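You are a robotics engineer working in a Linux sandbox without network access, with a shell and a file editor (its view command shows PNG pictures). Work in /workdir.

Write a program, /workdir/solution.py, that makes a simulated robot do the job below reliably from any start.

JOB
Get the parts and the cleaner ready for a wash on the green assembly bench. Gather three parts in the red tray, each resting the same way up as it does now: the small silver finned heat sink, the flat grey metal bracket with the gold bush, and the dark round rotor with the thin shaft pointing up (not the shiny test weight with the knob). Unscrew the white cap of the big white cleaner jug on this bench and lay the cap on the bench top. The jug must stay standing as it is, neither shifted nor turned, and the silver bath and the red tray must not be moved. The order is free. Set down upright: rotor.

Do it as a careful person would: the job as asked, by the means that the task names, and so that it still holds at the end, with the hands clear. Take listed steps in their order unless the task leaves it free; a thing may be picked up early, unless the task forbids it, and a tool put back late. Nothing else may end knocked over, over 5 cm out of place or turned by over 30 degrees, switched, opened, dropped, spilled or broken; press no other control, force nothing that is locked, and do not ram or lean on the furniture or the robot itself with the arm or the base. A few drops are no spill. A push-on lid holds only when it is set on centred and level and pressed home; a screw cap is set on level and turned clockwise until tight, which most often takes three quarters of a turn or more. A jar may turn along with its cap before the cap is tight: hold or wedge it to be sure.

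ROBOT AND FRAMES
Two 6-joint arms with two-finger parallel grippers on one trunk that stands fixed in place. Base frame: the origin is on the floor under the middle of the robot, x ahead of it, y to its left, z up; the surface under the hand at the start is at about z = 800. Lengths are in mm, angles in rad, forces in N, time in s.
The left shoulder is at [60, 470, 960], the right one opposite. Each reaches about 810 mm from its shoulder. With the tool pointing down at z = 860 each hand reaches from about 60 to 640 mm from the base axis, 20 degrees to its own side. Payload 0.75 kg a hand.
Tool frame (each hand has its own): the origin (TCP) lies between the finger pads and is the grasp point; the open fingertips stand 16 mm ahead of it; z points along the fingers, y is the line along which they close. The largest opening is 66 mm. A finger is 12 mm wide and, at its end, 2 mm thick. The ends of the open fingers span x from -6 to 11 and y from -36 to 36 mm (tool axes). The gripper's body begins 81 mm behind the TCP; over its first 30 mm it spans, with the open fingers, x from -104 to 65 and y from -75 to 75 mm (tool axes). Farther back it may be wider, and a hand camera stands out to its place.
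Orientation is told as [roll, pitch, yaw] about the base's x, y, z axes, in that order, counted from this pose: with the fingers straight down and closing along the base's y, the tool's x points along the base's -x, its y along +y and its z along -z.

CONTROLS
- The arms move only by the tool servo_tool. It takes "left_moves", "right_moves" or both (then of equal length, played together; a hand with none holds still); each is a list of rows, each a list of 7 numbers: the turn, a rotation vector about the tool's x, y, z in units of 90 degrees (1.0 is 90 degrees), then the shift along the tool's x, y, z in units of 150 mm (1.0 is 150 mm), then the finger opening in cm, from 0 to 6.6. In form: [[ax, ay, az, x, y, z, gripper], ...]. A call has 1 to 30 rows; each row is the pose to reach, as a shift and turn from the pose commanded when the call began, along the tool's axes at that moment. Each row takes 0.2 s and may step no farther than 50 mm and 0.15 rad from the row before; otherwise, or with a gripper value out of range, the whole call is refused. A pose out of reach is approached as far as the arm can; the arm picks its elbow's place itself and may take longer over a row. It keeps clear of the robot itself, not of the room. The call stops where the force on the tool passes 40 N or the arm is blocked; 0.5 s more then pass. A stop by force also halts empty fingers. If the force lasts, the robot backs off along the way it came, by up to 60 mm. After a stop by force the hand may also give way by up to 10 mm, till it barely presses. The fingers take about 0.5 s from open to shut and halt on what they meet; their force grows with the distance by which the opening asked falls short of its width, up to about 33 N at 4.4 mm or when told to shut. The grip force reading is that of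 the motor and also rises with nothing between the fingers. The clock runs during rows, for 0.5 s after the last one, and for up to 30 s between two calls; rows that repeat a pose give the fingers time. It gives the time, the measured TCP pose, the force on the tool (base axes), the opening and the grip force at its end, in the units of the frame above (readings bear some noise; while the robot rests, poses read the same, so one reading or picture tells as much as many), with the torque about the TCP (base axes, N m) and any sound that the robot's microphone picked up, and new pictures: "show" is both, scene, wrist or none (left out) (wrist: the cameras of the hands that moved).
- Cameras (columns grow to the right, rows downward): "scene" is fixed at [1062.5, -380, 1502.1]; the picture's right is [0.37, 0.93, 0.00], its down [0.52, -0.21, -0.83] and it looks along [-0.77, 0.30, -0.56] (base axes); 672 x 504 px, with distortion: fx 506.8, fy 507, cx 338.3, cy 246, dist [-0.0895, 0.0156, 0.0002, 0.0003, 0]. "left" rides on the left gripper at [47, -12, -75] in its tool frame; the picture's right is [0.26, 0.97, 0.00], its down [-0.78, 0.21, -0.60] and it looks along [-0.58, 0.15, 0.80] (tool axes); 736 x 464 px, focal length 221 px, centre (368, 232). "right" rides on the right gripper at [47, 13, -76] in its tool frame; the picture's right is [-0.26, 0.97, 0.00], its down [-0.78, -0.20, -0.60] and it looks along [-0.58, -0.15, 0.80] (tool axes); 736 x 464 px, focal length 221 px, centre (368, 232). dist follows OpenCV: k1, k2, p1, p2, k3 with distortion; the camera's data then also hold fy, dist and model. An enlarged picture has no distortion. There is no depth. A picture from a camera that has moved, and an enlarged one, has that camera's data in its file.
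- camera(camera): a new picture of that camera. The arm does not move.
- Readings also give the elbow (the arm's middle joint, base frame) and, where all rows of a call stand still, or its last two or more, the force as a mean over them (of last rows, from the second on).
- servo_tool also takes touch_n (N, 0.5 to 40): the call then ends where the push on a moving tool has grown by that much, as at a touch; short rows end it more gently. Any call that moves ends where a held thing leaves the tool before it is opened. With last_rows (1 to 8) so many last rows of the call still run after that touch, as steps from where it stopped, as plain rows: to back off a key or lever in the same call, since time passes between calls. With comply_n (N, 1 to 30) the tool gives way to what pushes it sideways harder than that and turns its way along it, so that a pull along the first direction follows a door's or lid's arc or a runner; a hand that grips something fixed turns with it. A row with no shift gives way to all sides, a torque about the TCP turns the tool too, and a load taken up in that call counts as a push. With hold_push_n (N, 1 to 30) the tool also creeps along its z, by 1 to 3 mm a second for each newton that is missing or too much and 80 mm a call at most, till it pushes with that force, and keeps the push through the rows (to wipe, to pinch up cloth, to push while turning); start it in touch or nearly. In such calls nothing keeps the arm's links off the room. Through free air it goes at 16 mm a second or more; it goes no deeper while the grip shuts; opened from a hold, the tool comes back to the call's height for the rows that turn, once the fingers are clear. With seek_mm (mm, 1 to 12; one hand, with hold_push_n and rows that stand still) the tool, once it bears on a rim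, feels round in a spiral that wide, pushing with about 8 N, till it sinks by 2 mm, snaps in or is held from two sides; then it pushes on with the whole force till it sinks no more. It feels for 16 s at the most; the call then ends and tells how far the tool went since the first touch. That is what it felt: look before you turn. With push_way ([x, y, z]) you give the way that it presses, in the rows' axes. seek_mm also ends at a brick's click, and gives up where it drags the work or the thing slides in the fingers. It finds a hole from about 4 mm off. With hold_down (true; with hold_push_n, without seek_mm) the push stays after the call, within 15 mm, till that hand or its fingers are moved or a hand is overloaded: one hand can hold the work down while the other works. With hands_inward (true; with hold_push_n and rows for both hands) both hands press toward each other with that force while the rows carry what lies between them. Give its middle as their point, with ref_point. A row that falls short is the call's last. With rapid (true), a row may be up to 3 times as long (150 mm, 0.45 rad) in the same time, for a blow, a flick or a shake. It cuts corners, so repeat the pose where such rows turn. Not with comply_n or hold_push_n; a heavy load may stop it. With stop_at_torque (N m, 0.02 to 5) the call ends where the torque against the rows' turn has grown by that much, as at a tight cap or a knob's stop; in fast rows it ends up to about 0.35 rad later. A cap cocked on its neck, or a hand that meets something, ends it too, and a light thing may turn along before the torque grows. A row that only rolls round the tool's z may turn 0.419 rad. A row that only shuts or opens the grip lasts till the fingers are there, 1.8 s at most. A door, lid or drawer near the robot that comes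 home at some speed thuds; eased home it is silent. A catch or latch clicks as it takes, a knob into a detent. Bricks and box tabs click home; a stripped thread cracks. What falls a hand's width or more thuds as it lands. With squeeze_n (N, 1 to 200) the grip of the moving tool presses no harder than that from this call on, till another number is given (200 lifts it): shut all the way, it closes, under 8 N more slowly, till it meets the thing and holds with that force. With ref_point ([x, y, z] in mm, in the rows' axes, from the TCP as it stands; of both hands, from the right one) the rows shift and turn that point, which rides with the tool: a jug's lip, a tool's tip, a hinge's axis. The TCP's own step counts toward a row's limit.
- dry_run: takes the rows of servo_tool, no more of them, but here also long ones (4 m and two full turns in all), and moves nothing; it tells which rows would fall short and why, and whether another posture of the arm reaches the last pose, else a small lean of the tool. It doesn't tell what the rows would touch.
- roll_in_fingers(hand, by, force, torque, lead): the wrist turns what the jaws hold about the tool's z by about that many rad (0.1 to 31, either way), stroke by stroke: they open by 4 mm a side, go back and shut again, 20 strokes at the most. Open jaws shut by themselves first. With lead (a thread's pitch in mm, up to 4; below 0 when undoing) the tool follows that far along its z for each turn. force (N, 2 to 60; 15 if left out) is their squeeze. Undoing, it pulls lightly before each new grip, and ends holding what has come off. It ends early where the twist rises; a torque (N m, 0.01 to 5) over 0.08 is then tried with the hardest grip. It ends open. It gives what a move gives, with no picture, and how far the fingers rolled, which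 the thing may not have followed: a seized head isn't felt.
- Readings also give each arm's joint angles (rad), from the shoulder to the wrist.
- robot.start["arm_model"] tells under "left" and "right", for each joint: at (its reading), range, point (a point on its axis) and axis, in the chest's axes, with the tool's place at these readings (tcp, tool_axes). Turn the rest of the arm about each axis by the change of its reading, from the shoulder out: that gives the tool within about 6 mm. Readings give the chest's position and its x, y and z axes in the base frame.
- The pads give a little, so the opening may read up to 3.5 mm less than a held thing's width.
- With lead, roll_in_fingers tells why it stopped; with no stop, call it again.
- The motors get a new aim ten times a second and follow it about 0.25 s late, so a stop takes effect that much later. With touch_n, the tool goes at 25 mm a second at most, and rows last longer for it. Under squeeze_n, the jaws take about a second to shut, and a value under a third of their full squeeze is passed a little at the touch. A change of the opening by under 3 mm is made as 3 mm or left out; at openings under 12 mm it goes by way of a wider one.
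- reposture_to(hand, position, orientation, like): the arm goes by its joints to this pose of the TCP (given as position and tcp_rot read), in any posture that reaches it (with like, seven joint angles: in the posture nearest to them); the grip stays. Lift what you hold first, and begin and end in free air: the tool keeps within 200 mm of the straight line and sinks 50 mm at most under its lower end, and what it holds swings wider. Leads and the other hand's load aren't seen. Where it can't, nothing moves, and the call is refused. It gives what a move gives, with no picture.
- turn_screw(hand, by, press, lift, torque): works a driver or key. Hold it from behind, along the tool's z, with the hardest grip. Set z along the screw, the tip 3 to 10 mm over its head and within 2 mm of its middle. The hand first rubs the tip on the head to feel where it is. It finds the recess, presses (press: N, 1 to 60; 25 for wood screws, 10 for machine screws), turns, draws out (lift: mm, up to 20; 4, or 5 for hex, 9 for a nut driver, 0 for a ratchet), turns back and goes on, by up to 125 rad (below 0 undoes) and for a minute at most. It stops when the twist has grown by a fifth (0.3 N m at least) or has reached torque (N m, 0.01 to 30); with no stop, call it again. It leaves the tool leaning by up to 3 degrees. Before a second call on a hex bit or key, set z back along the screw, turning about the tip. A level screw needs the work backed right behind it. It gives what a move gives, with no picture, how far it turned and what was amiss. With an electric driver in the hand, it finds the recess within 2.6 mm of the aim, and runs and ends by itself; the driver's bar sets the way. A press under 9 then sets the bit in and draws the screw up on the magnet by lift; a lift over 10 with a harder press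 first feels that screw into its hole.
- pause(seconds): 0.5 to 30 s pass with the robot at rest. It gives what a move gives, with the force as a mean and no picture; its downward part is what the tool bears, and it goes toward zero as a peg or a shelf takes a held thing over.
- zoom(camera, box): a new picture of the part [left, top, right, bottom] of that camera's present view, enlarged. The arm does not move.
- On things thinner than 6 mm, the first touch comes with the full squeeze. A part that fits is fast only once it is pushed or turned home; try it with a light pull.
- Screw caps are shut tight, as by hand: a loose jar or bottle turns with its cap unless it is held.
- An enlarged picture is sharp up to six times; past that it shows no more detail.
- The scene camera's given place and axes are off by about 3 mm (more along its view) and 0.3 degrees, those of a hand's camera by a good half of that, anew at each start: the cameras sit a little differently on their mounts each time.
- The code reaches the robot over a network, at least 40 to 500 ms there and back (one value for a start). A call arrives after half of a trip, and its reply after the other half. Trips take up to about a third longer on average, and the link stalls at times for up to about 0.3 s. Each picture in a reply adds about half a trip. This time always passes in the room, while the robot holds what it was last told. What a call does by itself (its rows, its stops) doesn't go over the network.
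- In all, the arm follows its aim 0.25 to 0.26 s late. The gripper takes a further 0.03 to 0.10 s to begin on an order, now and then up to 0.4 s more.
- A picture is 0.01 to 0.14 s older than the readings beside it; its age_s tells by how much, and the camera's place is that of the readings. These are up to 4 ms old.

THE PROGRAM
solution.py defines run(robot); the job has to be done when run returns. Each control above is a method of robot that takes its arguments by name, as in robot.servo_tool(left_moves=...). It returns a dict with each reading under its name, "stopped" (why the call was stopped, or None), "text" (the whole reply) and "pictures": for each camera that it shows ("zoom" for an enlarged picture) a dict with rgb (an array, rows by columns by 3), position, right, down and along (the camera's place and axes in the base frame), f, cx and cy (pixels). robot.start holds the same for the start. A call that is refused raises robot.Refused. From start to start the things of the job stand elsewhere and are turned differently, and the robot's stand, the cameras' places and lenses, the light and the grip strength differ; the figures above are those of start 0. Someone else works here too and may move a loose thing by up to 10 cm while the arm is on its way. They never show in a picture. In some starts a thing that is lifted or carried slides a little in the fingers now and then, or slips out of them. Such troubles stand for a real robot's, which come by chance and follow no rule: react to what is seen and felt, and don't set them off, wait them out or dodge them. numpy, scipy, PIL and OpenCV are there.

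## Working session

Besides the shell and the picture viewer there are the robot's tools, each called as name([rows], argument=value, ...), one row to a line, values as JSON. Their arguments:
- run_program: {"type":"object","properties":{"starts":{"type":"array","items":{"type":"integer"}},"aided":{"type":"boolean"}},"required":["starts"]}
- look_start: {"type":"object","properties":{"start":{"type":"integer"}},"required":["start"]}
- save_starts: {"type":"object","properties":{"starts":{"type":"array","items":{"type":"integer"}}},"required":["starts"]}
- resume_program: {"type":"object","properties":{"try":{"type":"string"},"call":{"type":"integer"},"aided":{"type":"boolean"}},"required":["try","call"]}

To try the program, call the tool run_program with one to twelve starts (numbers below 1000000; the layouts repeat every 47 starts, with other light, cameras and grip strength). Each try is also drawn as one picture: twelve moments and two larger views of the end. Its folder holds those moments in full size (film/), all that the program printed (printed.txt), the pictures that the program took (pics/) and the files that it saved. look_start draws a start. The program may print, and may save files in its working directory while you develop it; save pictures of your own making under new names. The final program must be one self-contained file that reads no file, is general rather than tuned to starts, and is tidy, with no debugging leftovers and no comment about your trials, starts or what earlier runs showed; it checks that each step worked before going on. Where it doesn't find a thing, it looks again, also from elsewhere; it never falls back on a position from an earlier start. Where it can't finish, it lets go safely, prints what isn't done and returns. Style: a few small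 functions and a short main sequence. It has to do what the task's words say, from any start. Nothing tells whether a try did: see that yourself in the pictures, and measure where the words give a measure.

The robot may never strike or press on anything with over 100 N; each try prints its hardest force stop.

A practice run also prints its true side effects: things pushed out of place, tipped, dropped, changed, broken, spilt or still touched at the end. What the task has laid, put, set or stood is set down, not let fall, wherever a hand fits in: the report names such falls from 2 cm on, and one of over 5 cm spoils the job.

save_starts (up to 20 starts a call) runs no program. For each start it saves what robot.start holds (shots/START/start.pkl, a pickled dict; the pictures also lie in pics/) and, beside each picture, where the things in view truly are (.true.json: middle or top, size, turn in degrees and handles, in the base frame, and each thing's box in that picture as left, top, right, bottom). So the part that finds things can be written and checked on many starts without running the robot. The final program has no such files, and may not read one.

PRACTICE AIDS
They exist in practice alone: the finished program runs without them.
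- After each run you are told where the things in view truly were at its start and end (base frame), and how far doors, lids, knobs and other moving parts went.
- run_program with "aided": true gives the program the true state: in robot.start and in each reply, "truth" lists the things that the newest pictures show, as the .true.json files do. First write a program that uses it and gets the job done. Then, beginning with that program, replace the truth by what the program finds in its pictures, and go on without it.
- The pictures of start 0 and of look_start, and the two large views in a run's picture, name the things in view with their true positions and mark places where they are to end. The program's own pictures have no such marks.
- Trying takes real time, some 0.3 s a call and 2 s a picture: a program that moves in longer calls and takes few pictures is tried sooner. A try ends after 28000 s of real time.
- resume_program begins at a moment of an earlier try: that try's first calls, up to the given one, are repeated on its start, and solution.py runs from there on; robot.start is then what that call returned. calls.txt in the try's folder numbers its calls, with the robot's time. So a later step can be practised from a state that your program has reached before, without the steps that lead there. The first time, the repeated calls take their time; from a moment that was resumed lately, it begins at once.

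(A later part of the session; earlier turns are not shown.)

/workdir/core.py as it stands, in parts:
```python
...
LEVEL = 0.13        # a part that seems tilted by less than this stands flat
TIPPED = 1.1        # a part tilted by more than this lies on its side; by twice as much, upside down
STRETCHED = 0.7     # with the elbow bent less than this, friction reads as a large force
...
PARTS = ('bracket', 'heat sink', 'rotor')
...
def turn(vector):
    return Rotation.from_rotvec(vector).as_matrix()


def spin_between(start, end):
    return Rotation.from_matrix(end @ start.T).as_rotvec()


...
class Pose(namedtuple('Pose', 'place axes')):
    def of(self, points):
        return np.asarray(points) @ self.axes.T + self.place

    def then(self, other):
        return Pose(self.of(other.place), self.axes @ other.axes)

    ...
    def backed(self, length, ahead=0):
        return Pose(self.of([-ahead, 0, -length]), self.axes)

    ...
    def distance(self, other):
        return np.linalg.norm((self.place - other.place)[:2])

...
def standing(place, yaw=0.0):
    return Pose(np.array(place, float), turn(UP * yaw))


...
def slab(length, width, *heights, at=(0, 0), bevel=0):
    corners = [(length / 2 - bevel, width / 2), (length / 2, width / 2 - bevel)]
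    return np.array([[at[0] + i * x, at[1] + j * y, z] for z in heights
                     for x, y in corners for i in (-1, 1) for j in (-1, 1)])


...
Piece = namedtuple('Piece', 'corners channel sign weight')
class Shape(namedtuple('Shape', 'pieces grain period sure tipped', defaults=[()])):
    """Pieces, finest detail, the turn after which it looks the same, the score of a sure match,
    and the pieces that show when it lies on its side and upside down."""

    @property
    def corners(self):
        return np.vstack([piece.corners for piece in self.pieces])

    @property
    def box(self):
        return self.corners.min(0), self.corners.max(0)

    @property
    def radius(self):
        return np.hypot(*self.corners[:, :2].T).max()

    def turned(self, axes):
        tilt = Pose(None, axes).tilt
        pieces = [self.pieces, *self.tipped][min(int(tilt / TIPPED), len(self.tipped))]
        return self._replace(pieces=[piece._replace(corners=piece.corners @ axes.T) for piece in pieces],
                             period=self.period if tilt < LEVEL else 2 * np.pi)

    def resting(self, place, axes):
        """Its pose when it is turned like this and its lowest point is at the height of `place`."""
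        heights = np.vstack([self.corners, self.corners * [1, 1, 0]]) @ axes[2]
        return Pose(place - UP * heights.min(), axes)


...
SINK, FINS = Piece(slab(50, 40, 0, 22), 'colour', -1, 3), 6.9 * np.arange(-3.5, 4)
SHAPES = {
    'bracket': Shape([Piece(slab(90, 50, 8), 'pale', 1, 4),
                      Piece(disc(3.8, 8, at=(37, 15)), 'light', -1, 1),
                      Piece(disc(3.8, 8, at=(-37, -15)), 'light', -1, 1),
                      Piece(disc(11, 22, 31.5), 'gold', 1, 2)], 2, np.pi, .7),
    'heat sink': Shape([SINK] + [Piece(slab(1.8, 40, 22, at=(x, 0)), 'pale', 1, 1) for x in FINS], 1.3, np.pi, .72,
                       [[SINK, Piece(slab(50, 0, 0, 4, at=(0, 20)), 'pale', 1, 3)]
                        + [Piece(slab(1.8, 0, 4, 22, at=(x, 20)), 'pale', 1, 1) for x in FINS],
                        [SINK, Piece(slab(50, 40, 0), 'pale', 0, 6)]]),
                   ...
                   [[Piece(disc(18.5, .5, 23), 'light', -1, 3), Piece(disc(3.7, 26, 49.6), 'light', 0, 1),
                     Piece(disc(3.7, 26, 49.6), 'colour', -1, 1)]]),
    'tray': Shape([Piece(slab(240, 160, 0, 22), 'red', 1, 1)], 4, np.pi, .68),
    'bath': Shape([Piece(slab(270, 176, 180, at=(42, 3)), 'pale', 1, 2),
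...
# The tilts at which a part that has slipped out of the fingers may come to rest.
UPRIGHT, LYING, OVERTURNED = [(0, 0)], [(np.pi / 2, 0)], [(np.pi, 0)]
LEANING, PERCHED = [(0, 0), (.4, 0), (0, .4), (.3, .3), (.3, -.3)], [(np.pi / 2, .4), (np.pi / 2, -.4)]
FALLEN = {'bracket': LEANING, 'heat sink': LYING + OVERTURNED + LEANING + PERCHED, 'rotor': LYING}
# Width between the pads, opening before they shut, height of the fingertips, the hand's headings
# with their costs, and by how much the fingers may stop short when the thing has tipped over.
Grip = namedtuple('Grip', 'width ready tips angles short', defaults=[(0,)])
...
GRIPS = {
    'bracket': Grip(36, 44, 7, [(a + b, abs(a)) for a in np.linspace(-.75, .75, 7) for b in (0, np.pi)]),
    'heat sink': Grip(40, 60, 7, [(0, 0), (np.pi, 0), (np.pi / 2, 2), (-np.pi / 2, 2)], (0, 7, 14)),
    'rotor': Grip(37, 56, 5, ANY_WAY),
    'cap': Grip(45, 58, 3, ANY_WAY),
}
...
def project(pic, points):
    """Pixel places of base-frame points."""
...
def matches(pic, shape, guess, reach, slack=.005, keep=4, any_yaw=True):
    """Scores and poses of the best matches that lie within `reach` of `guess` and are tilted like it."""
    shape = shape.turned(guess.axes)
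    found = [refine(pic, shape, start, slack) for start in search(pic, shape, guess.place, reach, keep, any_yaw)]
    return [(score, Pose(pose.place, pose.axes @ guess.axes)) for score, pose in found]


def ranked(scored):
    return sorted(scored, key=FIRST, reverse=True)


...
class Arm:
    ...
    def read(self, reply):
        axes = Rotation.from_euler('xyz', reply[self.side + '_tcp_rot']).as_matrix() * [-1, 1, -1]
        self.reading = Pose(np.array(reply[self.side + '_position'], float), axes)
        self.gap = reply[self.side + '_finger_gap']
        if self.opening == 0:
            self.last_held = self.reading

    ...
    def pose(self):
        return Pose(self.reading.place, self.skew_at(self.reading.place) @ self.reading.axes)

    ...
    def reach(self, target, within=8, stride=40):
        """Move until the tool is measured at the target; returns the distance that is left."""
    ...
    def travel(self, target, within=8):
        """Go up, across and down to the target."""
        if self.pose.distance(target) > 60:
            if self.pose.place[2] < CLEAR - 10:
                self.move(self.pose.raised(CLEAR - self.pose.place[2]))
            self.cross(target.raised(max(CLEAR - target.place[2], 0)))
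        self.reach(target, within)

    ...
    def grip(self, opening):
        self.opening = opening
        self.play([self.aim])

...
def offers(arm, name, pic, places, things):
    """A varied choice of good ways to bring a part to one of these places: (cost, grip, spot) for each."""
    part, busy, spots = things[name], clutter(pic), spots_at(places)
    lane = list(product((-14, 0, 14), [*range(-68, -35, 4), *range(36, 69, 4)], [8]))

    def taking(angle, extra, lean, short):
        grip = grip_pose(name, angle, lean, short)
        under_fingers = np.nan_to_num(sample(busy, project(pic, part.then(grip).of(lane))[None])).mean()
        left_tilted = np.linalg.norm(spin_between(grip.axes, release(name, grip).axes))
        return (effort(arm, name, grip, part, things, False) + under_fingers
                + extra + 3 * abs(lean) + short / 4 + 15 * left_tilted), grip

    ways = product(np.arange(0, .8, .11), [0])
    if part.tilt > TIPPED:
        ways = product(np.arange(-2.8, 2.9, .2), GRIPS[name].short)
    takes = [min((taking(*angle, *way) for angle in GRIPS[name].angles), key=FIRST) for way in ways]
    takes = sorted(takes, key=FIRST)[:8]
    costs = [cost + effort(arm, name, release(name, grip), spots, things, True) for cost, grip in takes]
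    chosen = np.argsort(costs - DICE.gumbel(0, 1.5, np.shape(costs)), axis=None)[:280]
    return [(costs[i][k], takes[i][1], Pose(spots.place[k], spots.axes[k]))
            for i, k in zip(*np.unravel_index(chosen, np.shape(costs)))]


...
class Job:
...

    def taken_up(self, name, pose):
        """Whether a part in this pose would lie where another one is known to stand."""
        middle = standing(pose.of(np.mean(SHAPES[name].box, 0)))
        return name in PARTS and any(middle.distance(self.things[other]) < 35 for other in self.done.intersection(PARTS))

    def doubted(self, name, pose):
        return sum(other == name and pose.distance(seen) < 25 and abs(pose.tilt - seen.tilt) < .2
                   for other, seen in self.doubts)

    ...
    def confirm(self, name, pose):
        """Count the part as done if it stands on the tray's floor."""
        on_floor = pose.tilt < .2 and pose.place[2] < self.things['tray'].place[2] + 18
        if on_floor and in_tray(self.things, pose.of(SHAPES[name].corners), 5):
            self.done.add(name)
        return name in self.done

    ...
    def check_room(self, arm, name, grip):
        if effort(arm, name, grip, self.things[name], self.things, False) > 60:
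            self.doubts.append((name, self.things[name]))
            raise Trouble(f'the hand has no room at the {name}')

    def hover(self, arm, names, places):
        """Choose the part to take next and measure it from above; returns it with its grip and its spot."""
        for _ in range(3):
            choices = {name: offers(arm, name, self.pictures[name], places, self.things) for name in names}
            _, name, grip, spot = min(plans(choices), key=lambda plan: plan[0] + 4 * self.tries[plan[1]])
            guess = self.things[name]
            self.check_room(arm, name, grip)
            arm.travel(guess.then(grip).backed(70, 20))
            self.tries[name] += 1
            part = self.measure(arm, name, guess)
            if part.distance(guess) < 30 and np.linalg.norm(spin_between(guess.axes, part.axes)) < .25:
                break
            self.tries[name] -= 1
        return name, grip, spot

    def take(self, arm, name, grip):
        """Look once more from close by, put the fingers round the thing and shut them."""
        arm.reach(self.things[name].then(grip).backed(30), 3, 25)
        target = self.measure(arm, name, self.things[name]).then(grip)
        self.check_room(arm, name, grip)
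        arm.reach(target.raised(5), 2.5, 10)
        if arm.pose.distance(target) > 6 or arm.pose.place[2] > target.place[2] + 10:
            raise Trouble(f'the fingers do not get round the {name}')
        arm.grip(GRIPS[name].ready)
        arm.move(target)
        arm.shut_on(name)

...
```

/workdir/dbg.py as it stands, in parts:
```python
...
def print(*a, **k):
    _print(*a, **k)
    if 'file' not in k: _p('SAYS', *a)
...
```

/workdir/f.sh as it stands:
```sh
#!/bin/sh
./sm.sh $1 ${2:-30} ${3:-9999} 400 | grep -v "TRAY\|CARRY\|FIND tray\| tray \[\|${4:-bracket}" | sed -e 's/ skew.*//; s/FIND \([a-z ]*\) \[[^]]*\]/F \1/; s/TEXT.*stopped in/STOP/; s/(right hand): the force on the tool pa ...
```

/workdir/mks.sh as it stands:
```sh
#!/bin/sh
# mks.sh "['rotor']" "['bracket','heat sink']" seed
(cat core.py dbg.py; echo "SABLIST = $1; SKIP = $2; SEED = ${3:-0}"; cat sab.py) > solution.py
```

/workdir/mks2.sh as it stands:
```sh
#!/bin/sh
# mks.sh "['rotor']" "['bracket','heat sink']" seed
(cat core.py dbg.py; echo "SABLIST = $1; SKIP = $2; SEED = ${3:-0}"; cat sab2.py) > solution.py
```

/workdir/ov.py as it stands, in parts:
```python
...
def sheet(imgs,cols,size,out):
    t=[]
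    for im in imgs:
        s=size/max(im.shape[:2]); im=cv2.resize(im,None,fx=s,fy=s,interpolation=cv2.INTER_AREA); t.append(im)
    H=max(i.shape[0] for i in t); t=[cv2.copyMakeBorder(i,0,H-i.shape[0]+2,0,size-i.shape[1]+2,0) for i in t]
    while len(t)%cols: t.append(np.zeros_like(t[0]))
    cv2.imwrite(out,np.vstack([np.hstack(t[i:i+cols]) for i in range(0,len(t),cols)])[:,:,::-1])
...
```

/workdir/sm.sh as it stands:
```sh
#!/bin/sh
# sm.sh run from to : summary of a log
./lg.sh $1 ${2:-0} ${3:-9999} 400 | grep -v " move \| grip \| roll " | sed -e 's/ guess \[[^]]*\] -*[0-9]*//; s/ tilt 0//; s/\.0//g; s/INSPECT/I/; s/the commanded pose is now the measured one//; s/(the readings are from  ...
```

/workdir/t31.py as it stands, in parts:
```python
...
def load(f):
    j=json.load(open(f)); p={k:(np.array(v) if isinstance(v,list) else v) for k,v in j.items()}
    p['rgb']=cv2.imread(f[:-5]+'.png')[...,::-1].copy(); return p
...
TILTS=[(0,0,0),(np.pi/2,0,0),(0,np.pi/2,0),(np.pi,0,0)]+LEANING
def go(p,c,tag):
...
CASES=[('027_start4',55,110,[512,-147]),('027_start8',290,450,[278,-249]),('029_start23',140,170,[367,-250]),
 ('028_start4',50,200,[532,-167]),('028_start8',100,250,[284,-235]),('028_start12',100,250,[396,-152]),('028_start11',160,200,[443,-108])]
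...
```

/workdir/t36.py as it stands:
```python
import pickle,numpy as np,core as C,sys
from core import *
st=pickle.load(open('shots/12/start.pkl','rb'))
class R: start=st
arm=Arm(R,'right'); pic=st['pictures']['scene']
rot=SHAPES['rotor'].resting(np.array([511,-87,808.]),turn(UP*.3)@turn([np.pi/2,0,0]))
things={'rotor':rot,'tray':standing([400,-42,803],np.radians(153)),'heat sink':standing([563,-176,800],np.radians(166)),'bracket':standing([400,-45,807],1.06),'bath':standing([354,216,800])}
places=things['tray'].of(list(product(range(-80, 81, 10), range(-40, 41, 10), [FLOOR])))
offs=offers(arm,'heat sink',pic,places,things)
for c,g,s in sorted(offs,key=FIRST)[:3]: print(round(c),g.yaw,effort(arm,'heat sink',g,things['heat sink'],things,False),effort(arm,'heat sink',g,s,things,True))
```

run_program(starts=[1,5,7,13,16,20], aided=true)

```text
start 1: the program ran to its end; ended at 1045 s after 599 calls; force stops 0; side effects: none; picture: runs/032_start1/film.png
truly, at the start (base frame, mm): heat sink middle [483.0, -299.0, 811.0], turned 101.0 degrees; tray middle [438.0, 43.0, 811.0], turned 124.0 degrees; bracket middle [640.0, -258.0, 811.0], turned -2.0 degrees; magnet rotor middle [611.0, -44.0, 825.0], turned -99.0 degrees; cleaner jug middle [449.0, 352.0, 997.0], turned 0.0 degrees; assembly bench top top [704.0, 550.0, 800.0], turned -90.0 degrees; cleaner jug cap middle [404.0, 352.0, 1108.0], turned 0.0 degrees; ultrasonic bath middle [445.0, 355.0, 890.0], turned 0.0 degrees
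truly, at the end (base frame, mm): heat sink middle [457.0, -63.0, 824.0], turned 50.0 degrees; tray middle [446.0, 40.0, 811.0], turned 126.0 degrees; bracket middle [560.0, -136.0, 821.0], turned 28.0 degrees; magnet rotor middle [581.0, -34.0, 825.0], turned -104.0 degrees; cleaner jug middle [449.0, 352.0, 997.0], turned 0.0 degrees; assembly bench top top [704.0, 550.0, 800.0], turned -90.0 degrees; cleaner jug cap middle [404.0, 352.0, 1108.0], turned 0.0 degrees; ultrasonic bath middle [445.0, 355.0, 890.0], turned 0.0 degrees
truly, parts that move: control unit screw slides from 0 (shut) to 6 (open) mm: 6 at the start, 6 to 6 on the way, 6 at the end; bracket bush slides from 0 (shut) to 8 (open) mm: 0 at the start, 0 to 0 on the way, 0 at the end; control unit lid turns from 0 (shut) to 110 (open) degrees: -0 at the start, -0 to -0 on the way, -0 at the end; connector pin row slides from 0 (shut) to 6 (open) mm: 0 at the start, 0 to 0 on the way, 0 at the end; ultrasonic bath timer knob turns from 0 (shut) to 270 (open) degrees: 0 at the start, 0 to 0 on the way, 0 at the end; control unit lid turns from 0 (shut) to 110 (open) degrees: -0 at the start, -0 to -0 on the way, -0 at the end; control unit lid turns from 0 (shut) to 110 (open) degrees: -0 at the start, -0 to -0 on the way, -0 at the end
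gather: SABOTAGE
gather: SABOTAGE
gather: SABOTAGE
gather: the fingers do not get round the rotor
gather: the hand has no room at the heat sink
gather: the hand has no room at the heat sink
gather: the hand has no room at the heat sink
gather: the hand has no room at the heat sink
gather: the hand has no room at the heat sink
gather: the hand has no room at the heat sink
Not done: the bracket is not known to be in its place.
Not done: the heat sink is not known to be in its place.
Not done: the rotor is not known to be in its place.

start 5: the program ran to its end; ended at 775 s after 779 calls; force stops 1, the hardest at 40 N; side effects: none; picture: runs/032_start5/film.png
truly, at the start (base frame, mm): heat sink middle [468.0, -161.0, 811.0], turned -166.0 degrees; tray middle [511.0, 92.0, 811.0], turned 88.0 degrees; bracket middle [461.0, -340.0, 811.0], turned 16.0 degrees; magnet rotor middle [660.0, -95.0, 825.0], turned -25.0 degrees; cleaner jug middle [449.0, 314.0, 997.0], turned 0.0 degrees; assembly bench top top [704.0, 400.0, 800.0], turned -90.0 degrees; cleaner jug cap middle [404.0, 314.0, 1108.0], turned 0.0 degrees; ultrasonic bath middle [445.0, 318.0, 890.0], turned 0.0 degrees; bracket bush middle [461.0, -340.0, 823.0], slid to 0.0 (shut 0.0, open 8.0)
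truly, at the end (base frame, mm): heat sink middle [489.0, 27.0, 815.0], turned 31.0 degrees; tray middle [511.0, 92.0, 811.0], turned 88.0 degrees; bracket middle [507.0, 116.0, 815.0], turned -180.0 degrees; magnet rotor middle [586.0, 4.0, 847.0], turned -11.0 degrees; cleaner jug middle [449.0, 314.0, 997.0], turned 0.0 degrees; assembly bench top top [704.0, 400.0, 800.0], turned -90.0 degrees; cleaner jug cap middle [404.0, 314.0, 1108.0], turned 0.0 degrees; ultrasonic bath middle [445.0, 318.0, 890.0], turned 0.0 degrees
truly, parts that move: bracket bush slides from 0 (shut) to 8 (open) mm: 0 at the start, 0 to 0 on the way, 0 at the end; ultrasonic bath timer knob turns from 0 (shut) to 270 (open) degrees: 0 at the start, 0 to 0 on the way, 0 at the end; control unit screw slides from 0 (shut) to 6 (open) mm: 6 at the start, 0 to 6 on the way, 0 at the end; control unit lid turns from 0 (shut) to 110 (open) degrees: -0 at the start, -0 to -0 on the way, -0 at the end; connector pin row slides from 0 (shut) to 6 (open) mm: 0 at the start, 0 to 0 on the way, 0 at the end; ultrasonic bath power button slides from 0 (shut) to 2 (open) mm: -0 at the start, -0 to -0 on the way, -0 at the end; control unit lid turns from 0 (shut) to 110 (open) degrees: -0 at the start, -0 to -0 on the way, -0 at the end; control unit lid turns from 0 (shut) to 110 (open) degrees: -0 at the start, -0 to -0 on the way, -0 at the end
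gather: SABOTAGE
gather: SABOTAGE
gather: the hand does not see the heat sink where it was expected
gather: SABOTAGE
gather: the fingers missed the bracket
gather: the fingers do not get round the rotor
gather: the hand has no room at the rotor
gather: the hand does not see the rotor where it was expected
gather: not found: rotor
gather: not found: rotor
Not done: the rotor is not known to be in its place.

start 7: the program ran to its end; ended at 752 s after 608 calls; force stops 1, the hardest at 40 N; side effects: rough sink tipped; picture: runs/032_start7/film.png
truly, at the start (base frame, mm): heat sink middle [523.0, -164.0, 811.0], turned -77.0 degrees; tray middle [455.0, 62.0, 811.0], turned 81.0 degrees; bracket middle [557.0, -311.0, 811.0], turned -115.0 degrees; magnet rotor middle [731.0, -336.0, 825.0], turned -173.0 degrees; cleaner jug middle [499.0, 294.0, 997.0], turned 0.0 degrees; assembly bench top top [754.0, 400.0, 800.0], turned -90.0 degrees; cleaner jug cap middle [454.0, 294.0, 1108.0], turned 0.0 degrees; ultrasonic bath middle [495.0, 298.0, 890.0], turned 0.0 degrees; bracket bush middle [557.0, -311.0, 823.0], slid to 0.0 (shut 0.0, open 8.0)
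truly, at the end (base frame, mm): heat sink middle [644.0, -205.0, 825.0], turned -139.0 degrees; tray middle [455.0, 62.0, 811.0], turned 81.0 degrees; bracket middle [450.0, 8.0, 815.0], turned -165.0 degrees; magnet rotor middle [443.0, 83.0, 829.0], turned -68.0 degrees; cleaner jug middle [499.0, 294.0, 997.0], turned 0.0 degrees; assembly bench top top [754.0, 400.0, 800.0], turned -90.0 degrees; cleaner jug cap middle [454.0, 294.0, 1108.0], turned 0.0 degrees; ultrasonic bath middle [495.0, 298.0, 890.0], turned 0.0 degrees
truly, parts that move: bracket bush slides from 0 (shut) to 8 (open) mm: 0 at the start, 0 to 0 on the way, 0 at the end; ultrasonic bath timer knob turns from 0 (shut) to 270 (open) degrees: 0 at the start, 0 to 0 on the way, 0 at the end; ultrasonic bath power button slides from 0 (shut) to 2 (open) mm: -0 at the start, -0 to -0 on the way, -0 at the end; control unit lid turns from 0 (shut) to 110 (open) degrees: -0 at the start, -0 to -0 on the way, -0 at the end; connector pin row slides from 0 (shut) to 6 (open) mm: 0 at the start, 0 to 0 on the way, 0 at the end; ioniser power switch turns from 0 (shut) to 90 (open) degrees: 0 at the start, 0 to 0 on the way, 0 at the end; ioniser rotor turns from 0 (shut) to 360 (open) degrees: -0 at the start, -0 to -0 on the way, -0 at the end; control unit screw slides from 0 (shut) to 6 (open) mm: 0 at the start, 0 to 6 on the way, 0 at the end
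gather: SABOTAGE
gather: the fingers do not get round the rotor
gather: SABOTAGE
gather: the hand does not see the heat sink where it was expected
gather: the hand does not see the heat sink where it was expected
gather: the hand does not see the heat sink where it was expected
gather: SABOTAGE
gather: stopped in row 6 (right hand): the held thing left the tool; the commanded pose is now the measured one
gather: the hand does not see the heat sink where it was expected
gather: the hand has no room at the heat sink
Not done: the heat sink is not known to be in its place.

start 13: the program ran to its end; ended at 1040 s after 662 calls; force stops 0; side effects: rough sink tipped; picture: runs/032_start13/film.png
truly, at the start (base frame, mm): heat sink middle [402.0, -307.0, 811.0], turned 81.0 degrees; tray middle [417.0, -41.0, 811.0], turned -178.0 degrees; bracket middle [493.0, -434.0, 811.0], turned 98.0 degrees; magnet rotor middle [645.0, -439.0, 825.0], turned -169.0 degrees; cleaner jug middle [399.0, 195.0, 997.0], turned 0.0 degrees; assembly bench top top [654.0, 400.0, 800.0], turned -90.0 degrees; cleaner jug cap middle [354.0, 195.0, 1108.0], turned 0.0 degrees; bracket bush middle [493.0, -434.0, 823.0], slid to 0.0 (shut 0.0, open 8.0); ultrasonic bath middle [395.0, 199.0, 890.0], turned 0.0 degrees
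truly, at the end (base frame, mm): heat sink middle [552.0, -172.0, 825.0], turned 75.0 degrees; tray middle [417.0, -41.0, 811.0], turned -178.0 degrees; bracket middle [452.0, -65.0, 824.0], turned -110.0 degrees; magnet rotor middle [372.0, -55.0, 829.0], turned 107.0 degrees; cleaner jug middle [399.0, 195.0, 997.0], turned 0.0 degrees; assembly bench top top [654.0, 400.0, 800.0], turned -90.0 degrees; cleaner jug cap middle [354.0, 195.0, 1108.0], turned 0.0 degrees; ultrasonic bath middle [395.0, 199.0, 890.0], turned 0.0 degrees
truly, parts that move: bracket bush slides from 0 (shut) to 8 (open) mm: 0 at the start, 0 to 0 on the way, 0 at the end; ultrasonic bath timer knob turns from 0 (shut) to 270 (open) degrees: 0 at the start, 0 to 0 on the way, 0 at the end; control unit screw slides from 0 (shut) to 6 (open) mm: 6 at the start, 0 to 6 on the way, 6 at the end; ultrasonic bath power button slides from 0 (shut) to 2 (open) mm: -0 at the start, -0 to -0 on the way, -0 at the end; control unit lid turns from 0 (shut) to 110 (open) degrees: -0 at the start, -0 to -0 on the way, -0 at the end; connector pin row slides from 0 (shut) to 6 (open) mm: 0 at the start, 0 to 0 on the way, 0 at the end; control unit lid turns from 0 (shut) to 110 (open) degrees: -0 at the start, -0 to -0 on the way, -0 at the end; control unit lid turns from 0 (shut) to 110 (open) degrees: -0 at the start, -0 to -0 on the way, -0 at the end
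gather: stopped in row 1 (right hand): the held thing left the tool; the commanded pose is now the measured one
gather: SABOTAGE
gather: SABOTAGE
gather: the hand does not see the heat sink where it was expected
gather: the hand has no room at the heat sink
gather: the hand has no room at the heat sink
gather: stopped in row 6 (right hand): the held thing left the tool; the commanded pose is now the measured one
gather: the hand does not see the heat sink where it was expected
gather: not found: heat sink
gather: not found: heat sink
Not done: the heat sink is not known to be in its place.

start 16: the program ran to its end; ended at 857 s after 636 calls; force stops 0; side effects: rough sink tipped; picture: runs/032_start16/film.png
truly, at the start (base frame, mm): heat sink middle [381.0, -295.0, 811.0], turned -144.0 degrees; tray middle [454.0, 36.0, 811.0], turned -148.0 degrees; bracket middle [519.0, -276.0, 811.0], turned -95.0 degrees; magnet rotor middle [711.0, -137.0, 825.0], turned 14.0 degrees; cleaner jug middle [449.0, 341.0, 997.0], turned 0.0 degrees; assembly bench top top [704.0, 550.0, 800.0], turned -90.0 degrees; cleaner jug cap middle [404.0, 341.0, 1108.0], turned 0.0 degrees; ultrasonic bath middle [445.0, 345.0, 890.0], turned 0.0 degrees; bracket bush middle [519.0, -276.0, 823.0], slid to 0.0 (shut 0.0, open 8.0)
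truly, at the end (base frame, mm): heat sink middle [591.0, -171.0, 825.0], turned 63.0 degrees; tray middle [452.0, 36.0, 811.0], turned -148.0 degrees; bracket middle [457.0, -16.0, 815.0], turned -150.0 degrees; magnet rotor middle [393.0, 29.0, 829.0], turned 106.0 degrees; cleaner jug middle [449.0, 341.0, 997.0], turned 0.0 degrees; assembly bench top top [704.0, 550.0, 800.0], turned -90.0 degrees; cleaner jug cap middle [404.0, 341.0, 1108.0], turned 0.0 degrees; ultrasonic bath middle [445.0, 345.0, 890.0], turned 0.0 degrees
truly, parts that move: bracket bush slides from 0 (shut) to 8 (open) mm: 0 at the start, 0 to 0 on the way, 0 at the end; control unit screw slides from 0 (shut) to 6 (open) mm: 6 at the start, 6 to 6 on the way, 6 at the end; control unit lid turns from 0 (shut) to 110 (open) degrees: -0 at the start, -0 to -0 on the way, -0 at the end; connector pin row slides from 0 (shut) to 6 (open) mm: 0 at the start, 0 to 0 on the way, 0 at the end; ioniser power switch turns from 0 (shut) to 90 (open) degrees: 0 at the start, 0 to 0 on the way, 0 at the end; control unit lid turns from 0 (shut) to 110 (open) degrees: -0 at the start, -0 to -0 on the way, -0 at the end; control unit lid turns from 0 (shut) to 110 (open) degrees: -0 at the start, -0 to -0 on the way, -0 at the end; ultrasonic bath power button slides from 0 (shut) to 2 (open) mm: -0 at the start, -0 to -0 on the way, -0 at the end
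gather: SABOTAGE
gather: stopped in row 7 (right hand): the held thing left the tool; the commanded pose is now the measured one
gather: SABOTAGE
gather: the hand has no room at the heat sink
gather: the hand has no room at the heat sink
gather: the hand has no room at the heat sink
gather: the hand does not see the heat sink where it was expected
gather: the hand does not see the heat sink where it was expected
gather: the hand does not see the heat sink where it was expected
gather: the hand does not see the heat sink where it was expected
Not done: the heat sink is not known to be in its place.

start 20: the program ran to its end; ended at 1100 s after 747 calls; force stops 0; side effects: rough sink tipped; picture: runs/032_start20/film.png
truly, at the start (base frame, mm): heat sink middle [430.0, -274.0, 811.0], turned 7.0 degrees; tray middle [425.0, -10.0, 811.0], turned -166.0 degrees; bracket middle [448.0, -200.0, 811.0], turned 171.0 degrees; magnet rotor middle [614.0, -305.0, 825.0], turned -91.0 degrees; cleaner jug middle [399.0, 245.0, 997.0], turned 0.0 degrees; assembly bench top top [654.0, 450.0, 800.0], turned -90.0 degrees; cleaner jug cap middle [354.0, 245.0, 1108.0], turned 0.0 degrees; ultrasonic bath middle [395.0, 249.0, 890.0], turned 0.0 degrees
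truly, at the end (base frame, mm): heat sink middle [535.0, -370.0, 825.0], turned -103.0 degrees; tray middle [425.0, -10.0, 811.0], turned -166.0 degrees; bracket middle [425.0, -20.0, 815.0], turned 91.0 degrees; magnet rotor middle [356.0, -18.0, 829.0], turned 132.0 degrees; cleaner jug middle [399.0, 245.0, 997.0], turned 0.0 degrees; assembly bench top top [654.0, 450.0, 800.0], turned -90.0 degrees; cleaner jug cap middle [354.0, 245.0, 1108.0], turned 0.0 degrees; ultrasonic bath middle [395.0, 249.0, 890.0], turned 0.0 degrees
truly, parts that move: bracket bush slides from 0 (shut) to 8 (open) mm: 0 at the start, 0 to 0 on the way, 0 at the end; ultrasonic bath timer knob turns from 0 (shut) to 270 (open) degrees: 0 at the start, 0 to 0 on the way, 0 at the end; control unit screw slides from 0 (shut) to 6 (open) mm: 6 at the start, 0 to 6 on the way, 0 at the end; control unit lid turns from 0 (shut) to 110 (open) degrees: -0 at the start, -0 to -0 on the way, -0 at the end; ultrasonic bath power button slides from 0 (shut) to 2 (open) mm: -0 at the start, -0 to -0 on the way, -0 at the end; connector pin row slides from 0 (shut) to 6 (open) mm: 0 at the start, 0 to 0 on the way, 0 at the end; control unit lid turns from 0 (shut) to 110 (open) degrees: -0 at the start, -0 to -0 on the way, -0 at the end; control unit lid turns from 0 (shut) to 110 (open) degrees: -0 at the start, -0 to -0 on the way, -0 at the end
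gather: SABOTAGE
gather: the hand does not see the heat sink where it was expected
gather: SABOTAGE
gather: SABOTAGE
gather: the hand has no room at the heat sink
gather: stopped in row 9 (right hand): the held thing left the tool; the commanded pose is now the measured one
gather: the hand does not see the heat sink where it was expected
gather: stopped in row 1 (right hand): the held thing left the tool; the commanded pose is now the measured one
gather: stopped in row 6 (right hand): the held thing left the tool; the commanded pose is now the measured one
gather: the hand has no room at the heat sink
Not done: the heat sink is not known to be in its place.
```

```bash
cd /workdir; g(){ ./f.sh $1 0 9999 zzz | grep "SAB \|PLAN\|SAYS\|TILT\|MOVED" | grep -v "SABOTAGE" | sed 's/^\[\([0-9]*\) [0-9]*s\]/\1/; s/SAYS gather: //; s/ where it was expected//; s/ spot .* clear/ clear/' | cut -c1-105 | head -$2; }; echo == 1; g 032_start1 26; echo == 13; g 032_start13 30
```

```text
== 1
23 PLAN rotor angle 15 lean 0.77 effort 18 4 clear 8 17
34 SAB rotor 20
61 PLAN sink angle 0 lean 0.33 effort 1 3 clear 36 15
69 SAB sink -8
105 F sink [444. -79 805.6] 54 TILT 22 true [443, -60, 825] 56 tilt 21
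112 PLAN bracket angle 0 lean 0.44 effort 4 3 clear 130 15
120 SAB bracket 17
164 F sink [443 -79 804.5] 53 TILT 22 true [444, -59, 825] 55 tilt 21
172 PLAN rotor angle 0 lean 0.77 effort 40 2 clear 0 17
178 the fingers do not get round the rotor
229 F sink [457 -83. 804.] 48 TILT 21 true [457, -63, 824] 50 tilt 21
233 the hand has no room at the sink
281 F sink [457 -82 804.3] 48 TILT 21 true [457, -63, 824] 50 tilt 21
285 the hand has no room at the sink
317 F bracket [472 -67 819.9] -130 TILT 23 true [560, -136, 821] 28 tilt 116
334 F sink [459 -80 829.3] -127 TILT 177 true [457, -63, 824] 50 tilt 21
339 the hand has no room at the sink
372 F bracket [473 -65 821.8] -129 TILT 23 true [560, -136, 821] 28 tilt 116
421 F sink [450 -52 823.1] -22 TILT 86 true [457, -63, 824] 50 tilt 21
426 the hand has no room at the sink
507 F sink [483 -76 824.3] -44 TILT 89 true [457, -63, 824] 50 tilt 21
512 the hand has no room at the sink
546 F bracket [473 -67 820.1] -130 TILT 23 true [560, -136, 821] 28 tilt 116
592 F sink [458. -83 804.3] 48 TILT 21 true [457, -63, 824] 50 tilt 21
596 the hand has no room at the sink
599 SAYS Not done: the bracket is not known to be in its place.
== 13
24 PLAN rotor angle 60 lean 0.44 effort 1 9 clear 32 14
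32 stopped in row 1 (right hand): the held thing left the tool; 
59 PLAN bracket angle -166 lean 0.22 effort 1 1 clear 41 16
67 SAB bracket -11
102 F bracket [441 -80 805.6] 81 TILT 11 true [452, -75, 825] -99 tilt 12
112 PLAN sink angle 0 lean 0 effort 0 2 clear 84 11
120 SAB sink 4
151 F bracket [441 -80 806.] 81 TILT 11 true [452, -74, 825] -98 tilt 12
161 F sink [362 -205. 818.2] 154 TILT 179 true [366, -202, 811] -25 tilt 180
169 I 11 sink [0.84] [362 -200 820.9] 154 TILT 180 TILT 179 true [366, -202, 811] -25 tilt 180
169 PLAN sink angle 180 lean 2 effort 0 7 clear 24 35
172 I 12 sink [0.91] [364 -201 822.5] 154 TILT 179 TILT 180 true [366, -202, 811] -25 tilt 180
186 the hand does not see the sink
219 F bracket [441 -80 805.9] 81 TILT 11 true [452, -74, 825] -98 tilt 12
242 F sink [436 -103 817.6] 171 TILT 170 true [552, -172, 825] 75 tilt 90
251 I 15 sink [0.73..] [448 -98. 829.5] 172 TILT 174 TILT 170 true [552, -172, 825] 75 tilt 90
251 PLAN sink angle -90 lean 2 effort 64 7 clear -4 52
254 I 16 sink [0.76..] [448 -97 831.] 171 TILT 169 TILT 174 true [552, -172, 825] 75 tilt 90
254 the hand has no room at the sink
289 F bracket [442 -80 806.1] 81 TILT 11 true [452, -74, 825] -98 tilt 12
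320 F sink [517 -96 819.4] 91 TILT 174 true [552, -172, 825] 75 tilt 90
325 the hand has no room at the sink
357 F bracket [441 -80 806.2] 81 TILT 11 true [452, -74, 825] -98 tilt 12
386 F sink [455 -55 818.2] -9 TILT 170 true [552, -172, 825] 75 tilt 90
395 I 19 sink [0.72..] [456 -52 821.1] -9 TILT 172 TILT 170 true [552, -172, 825] 75 tilt 90
395 PLAN sink angle 90 lean 2 effort 58 7 clear -4 37
398 I 20 sink [0.72..] [456 -50 820.8] -9 TILT 168 TILT 172 true [552, -172, 825] 75 tilt 90
405 stopped in row 6 (right hand): the held thing left the tool; 
437 F bracket [443 -70. 807.1] 71 TILT 10 true [452, -65, 824] -110 tilt 10
468 F sink [456 -45 814.6] 160 TILT 172 true [552, -172, 825] 75 tilt 90
```

```bash
cd /workdir; grep -c "TILT" runs/025_*/log.txt runs/029_*/log.txt | grep -v ":0"; python3 - <<'E'
s=open('core.py').read()
def rep(a,b):
    global s
    assert s.count(a)==1,(a,s.count(a)); s=s.replace(a,b)
rep("a part tilted by more than this lies on its side; by twice as much, upside down","a part tilted by more than this has tipped over")
rep("and the pieces that show when it lies on its side and upside down.","and the pieces that show when it has tipped over so that its x, y or z axis is vertical.")
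rep("""        pieces = [self.pieces, *self.tipped][min(int(tilt / TIPPED), len(self.tipped))]
""","""        pieces = self.tipped[np.abs(axes[2]).argmax()] if tilt > TIPPED else self.pieces
""")
rep("""                       [[SINK, Piece(slab(50, 0, 0, 4, at=(0, 20)), 'pale', 1, 3)]
""","""                       [[SINK, Piece(slab(0, 40, 0, 22, at=(-25, 0)), 'pale', 0, 4)],
                        [SINK, Piece(slab(50, 0, 0, 4, at=(0, 20)), 'pale', 1, 3)]
""")
rep("""'colour', -1, 1)]]),
    'tray'""","""'colour', -1, 1)]] * 3),
    'tray'""")
rep("UPRIGHT, LYING, OVERTURNED = [(0, 0)], [(np.pi / 2, 0)], [(np.pi, 0)]","UPRIGHT, LYING, OVERTURNED = [(0, 0)], [(np.pi / 2, 0)], [(np.pi, 0), (0, np.pi / 2)]")
rep("""    ways = product(np.arange(0, .8, .11), [0])
    if part.tilt > TIPPED:
        ways = product(np.arange(-2.8, 2.9, .2), GRIPS[name].short)
""","""    leans = np.arange(-2.8, 2.9, .2) if part.tilt > TIPPED else np.arange(0, .8, .11)
    ways = product(leans, GRIPS[name].short if part.tilt > LEVEL else [0])
""")
rep("(0, 7, 14)),","(0, 6, 12)),")
rep("may stop short when the thing has tipped over.","may stop short when the thing has fallen.")
a=s.index("    def taken_up(self"); b=s.index("    def doubted(self")
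s=s[:a]+'''    def taken_up(self, name, pose):
        """Whether a part that the hand has been at would, in this pose, lie where another is known to stand."""
        middle = standing(pose.of(np.mean(SHAPES[name].box, 0)))
        known = [other for other in PARTS if other in self.done or (other in self.things and not self.tries[other])]
        return self.tries[name] and any(middle.distance(self.things[other]) < 35 for other in known)

'''+s[b:]
rep("""            self.check_room(arm, name, grip)
            arm.travel(guess.then(grip).backed(70, 20))
""","""            self.check_room(arm, name, grip.backed(70, 20))
            arm.travel(guess.then(grip).backed(70, 20))
""")
rep("""            if part.distance(guess) < 30 and np.linalg.norm(spin_between(guess.axes, part.axes)) < .25:
""","""            turned = np.linalg.norm(spin_between(guess.axes, part.axes))
            if part.distance(guess) < (30 if part.tilt < LEVEL else 5) and turned < .25:
""")
rep("""        arm.reach(self.things[name].then(grip).backed(30), 3, 25)
        target""","""        self.check_room(arm, name, grip.backed(30))
        arm.reach(self.things[name].then(grip).backed(30), 3, 25)
        target""")
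rep("on_floor = pose.tilt < .2 and","on_floor = pose.tilt < LEVEL and")
open('core.py','w').write(s)
E
cat > t37.py <<'E'
from t31 import *
import t31
t31.TILTS[:]=[Rotation.from_euler('xy',t).as_rotvec() for t in FALLEN['heat sink']]
print(np.round(FALLEN['heat sink'],1).tolist())
for run,a,b,c in [('032_start7',500,740,[644,-205]),('032_start13',230,700,[552,-172]),('032_start16',500,740,[591,-171]),('032_start20',700,880,[535,-370])]+CASES[:4]:
    best=None
    for f in sorted(glob.glob(f'runs/{run}/pics/*_zoom.json')):
        n=int(f.split('/')[-1][:3])
        if not a<=n<=b: continue
        j=json.load(open(f)); p={k:(np.array(v) if isinstance(v,list) else v) for k,v in j.items()}
        if p['position'][2]<1300 or not 1800<p['f']<4500: continue
        p=load(f); px=project(p,[*c,818]); d=np.linalg.norm(px-np.array(p['rgb'].shape[1::-1])/2)
        if (best is None or d<best[0]): best=(d,p,n)
    go(best[1],c,run)
ov.sheet(imgs[:8],8,160,'v/a.png')
E
python3 t37.py
```

```text
runs/029_start23/log.txt:6
[[1.6, 0.0], [3.1, 0.0], [0.0, 1.6], [0.0, 0.0], [0.4, 0.0], [0.0, 0.4], [0.3, 0.3], [0.3, -0.3], [1.6, 0.4], [1.6, -0.4]]
032_start7 | 0.37 | 0.60 | 0.85 | 0.36 | 0.40 | 0.38 | 0.37 | 0.37 | 0.37 | 0.35 [ 644. -205.  821.]
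032_start13 | 0.53 | 0.53 | 0.82 | 0.33 | 0.32 | 0.26 | 0.28 | 0.31 | 0.41 | 0.39 [ 543. -169.  812.]
032_start16 | 0.39 | 0.76 | 0.89 | 0.47 | 0.45 | 0.44 | 0.34 | 0.42 | 0.42 | 0.37 [ 589. -169.  819.]
032_start20 | 0.39 | 0.50 | 0.82 | 0.28 | 0.27 | 0.27 | 0.29 | 0.26 | 0.41 | 0.47 [ 534. -370.  823.]
027_start4 | 0.77 | 0.56 | 0.65 | 0.51 | 0.63 | 0.50 | 0.64 | 0.46 | 0.49 | 0.59 [ 515. -148.  818.]
027_start8 | 0.71 | 0.54 | 0.60 | 0.44 | 0.62 | 0.35 | 0.32 | 0.49 | 0.36 | 0.37 [ 271. -251.  820.]
029_start23 | 0.75 | 0.63 | 0.66 | 0.47 | 0.51 | 0.37 | 0.33 | 0.35 | 0.44 | 0.40 [ 362. -250.  825.]
028_start4 | 0.23 | 0.44 | 0.39 | 0.23 | 0.22 | 0.22 | 0.20 | 0.23 | 0.30 | 0.26 [ 554. -189.  810.]
```

View /workdir/v/a.png

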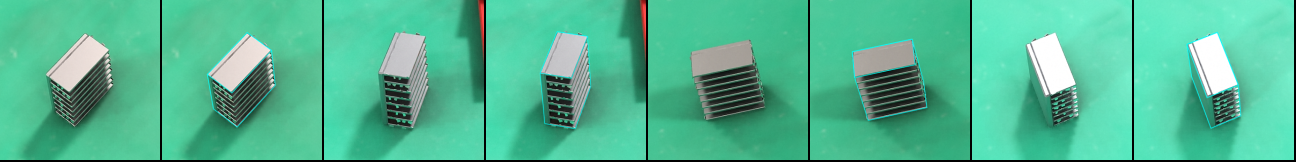

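```bash
cd /workdir; cat > t38.py <<'E'
from t31 import *
S=SHAPES['heat sink']
top=Piece(slab(0, 40, 0, 22, at=(-25, 0)), 'pale', 0, 4)
variants={'seam3.5-4.5':[Piece(slab(0,40,3.5,4.5,at=(-25,0)),'light',-1,2)],'seam4-5':[Piece(slab(0,40,4,5,at=(-25,0)),'light',-1,2)],
 'strip':[Piece(slab(0,40,0,4,at=(-25,0)),'light',1,2)],'fin':[Piece(slab(0,40,4.5,22,at=(-25,0)),'light',1,2)],
 'ends':[Piece(slab(50,0,0,4,at=(0,y)),'pale',1,1) for y in (-20,20)]}
for run,a,b,c,base in [('032_start7',500,740,[644,-205],(-1,0)),('032_start13',230,700,[552,-172],(-1,0)),('032_start16',500,740,[591,-171],(0,-1)),('032_start20',700,880,[535,-370],(-1,0))]:
    best=None
    for f in sorted(glob.glob(f'runs/{run}/pics/*_zoom.json')):
        n=int(f.split('/')[-1][:3])
        if not a<=n<=b: continue
        j=json.load(open(f))
        if j['position'][2]<1300 or not 1800<j['f']<4500: continue
        p=load(f); px=project(p,[*c,818]); d=np.linalg.norm(px-np.array(p['rgb'].shape[1::-1])/2)
        if (best is None or d<best[0]): best=(d,p,n)
    p=best[1]; line=run
    for k,v in variants.items():
        sh=S._replace(tipped=[[SINK,top]+v]*3)
        m=ranked(matches(p,sh,sh.resting(np.array([*c,800.]),turn([0,np.pi/2,0])),20,.07,6))
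        good=lambda q:(project(p,q.of([0,0,0]))-project(p,q.of([0,0,22])))@base>0
        g=[s for s,q in m if good(q)]; w=[s for s,q in m if not good(q)]
        line+=f' | {k} {max(g or [0]):.2f}/{max(w or [0]):.2f}'
    print(line)
E
python3 t38.py
```

```text
032_start7 | seam3.5-4.5 0.84/0.67 | seam4-5 0.68/0.67 | strip 0.72/0.77 | fin 0.85/0.77 | ends 0.69/0.76
032_start13 | seam3.5-4.5 0.80/0.65 | seam4-5 0.71/0.65 | strip 0.72/0.75 | fin 0.82/0.74 | ends 0.68/0.74
032_start16 | seam3.5-4.5 0.74/0.71 | seam4-5 0.73/0.71 | strip 0.66/0.80 | fin 0.81/0.67 | ends 0.76/0.78
032_start20 | seam3.5-4.5 0.83/0.64 | seam4-5 0.82/0.64 | strip 0.77/0.74 | fin 0.83/0.74 | ends 0.65/0.72
```

```bash
cd /workdir; python3 - <<'E'
s=open('core.py').read()
def rep(a,b):
    global s
    assert s.count(a)==1,(a,s.count(a)); s=s.replace(a,b)
rep("""[[SINK, Piece(slab(0, 40, 0, 22, at=(-25, 0)), 'pale', 0, 4)],
""","""[[SINK, Piece(slab(0, 40, 0, 22, at=(-25, 0)), 'pale', 0, 4),
                         Piece(slab(0, 40, 4.5, 22, at=(-25, 0)), 'light', 1, 2)],
""")
open('core.py','w').write(s)
E
cp core.py core_v5.py; ./mks2.sh "['heat sink']" "['rotor']" 7; python3 t36.py
```

```text
3 3.141592653589793 0.8316984121745356 1.2602185223056435
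3 3.141592653589793 0.8316984121745356 1.273727601442853
3 3.141592653589793 0.8316984121745356 1.2748626124778406
```

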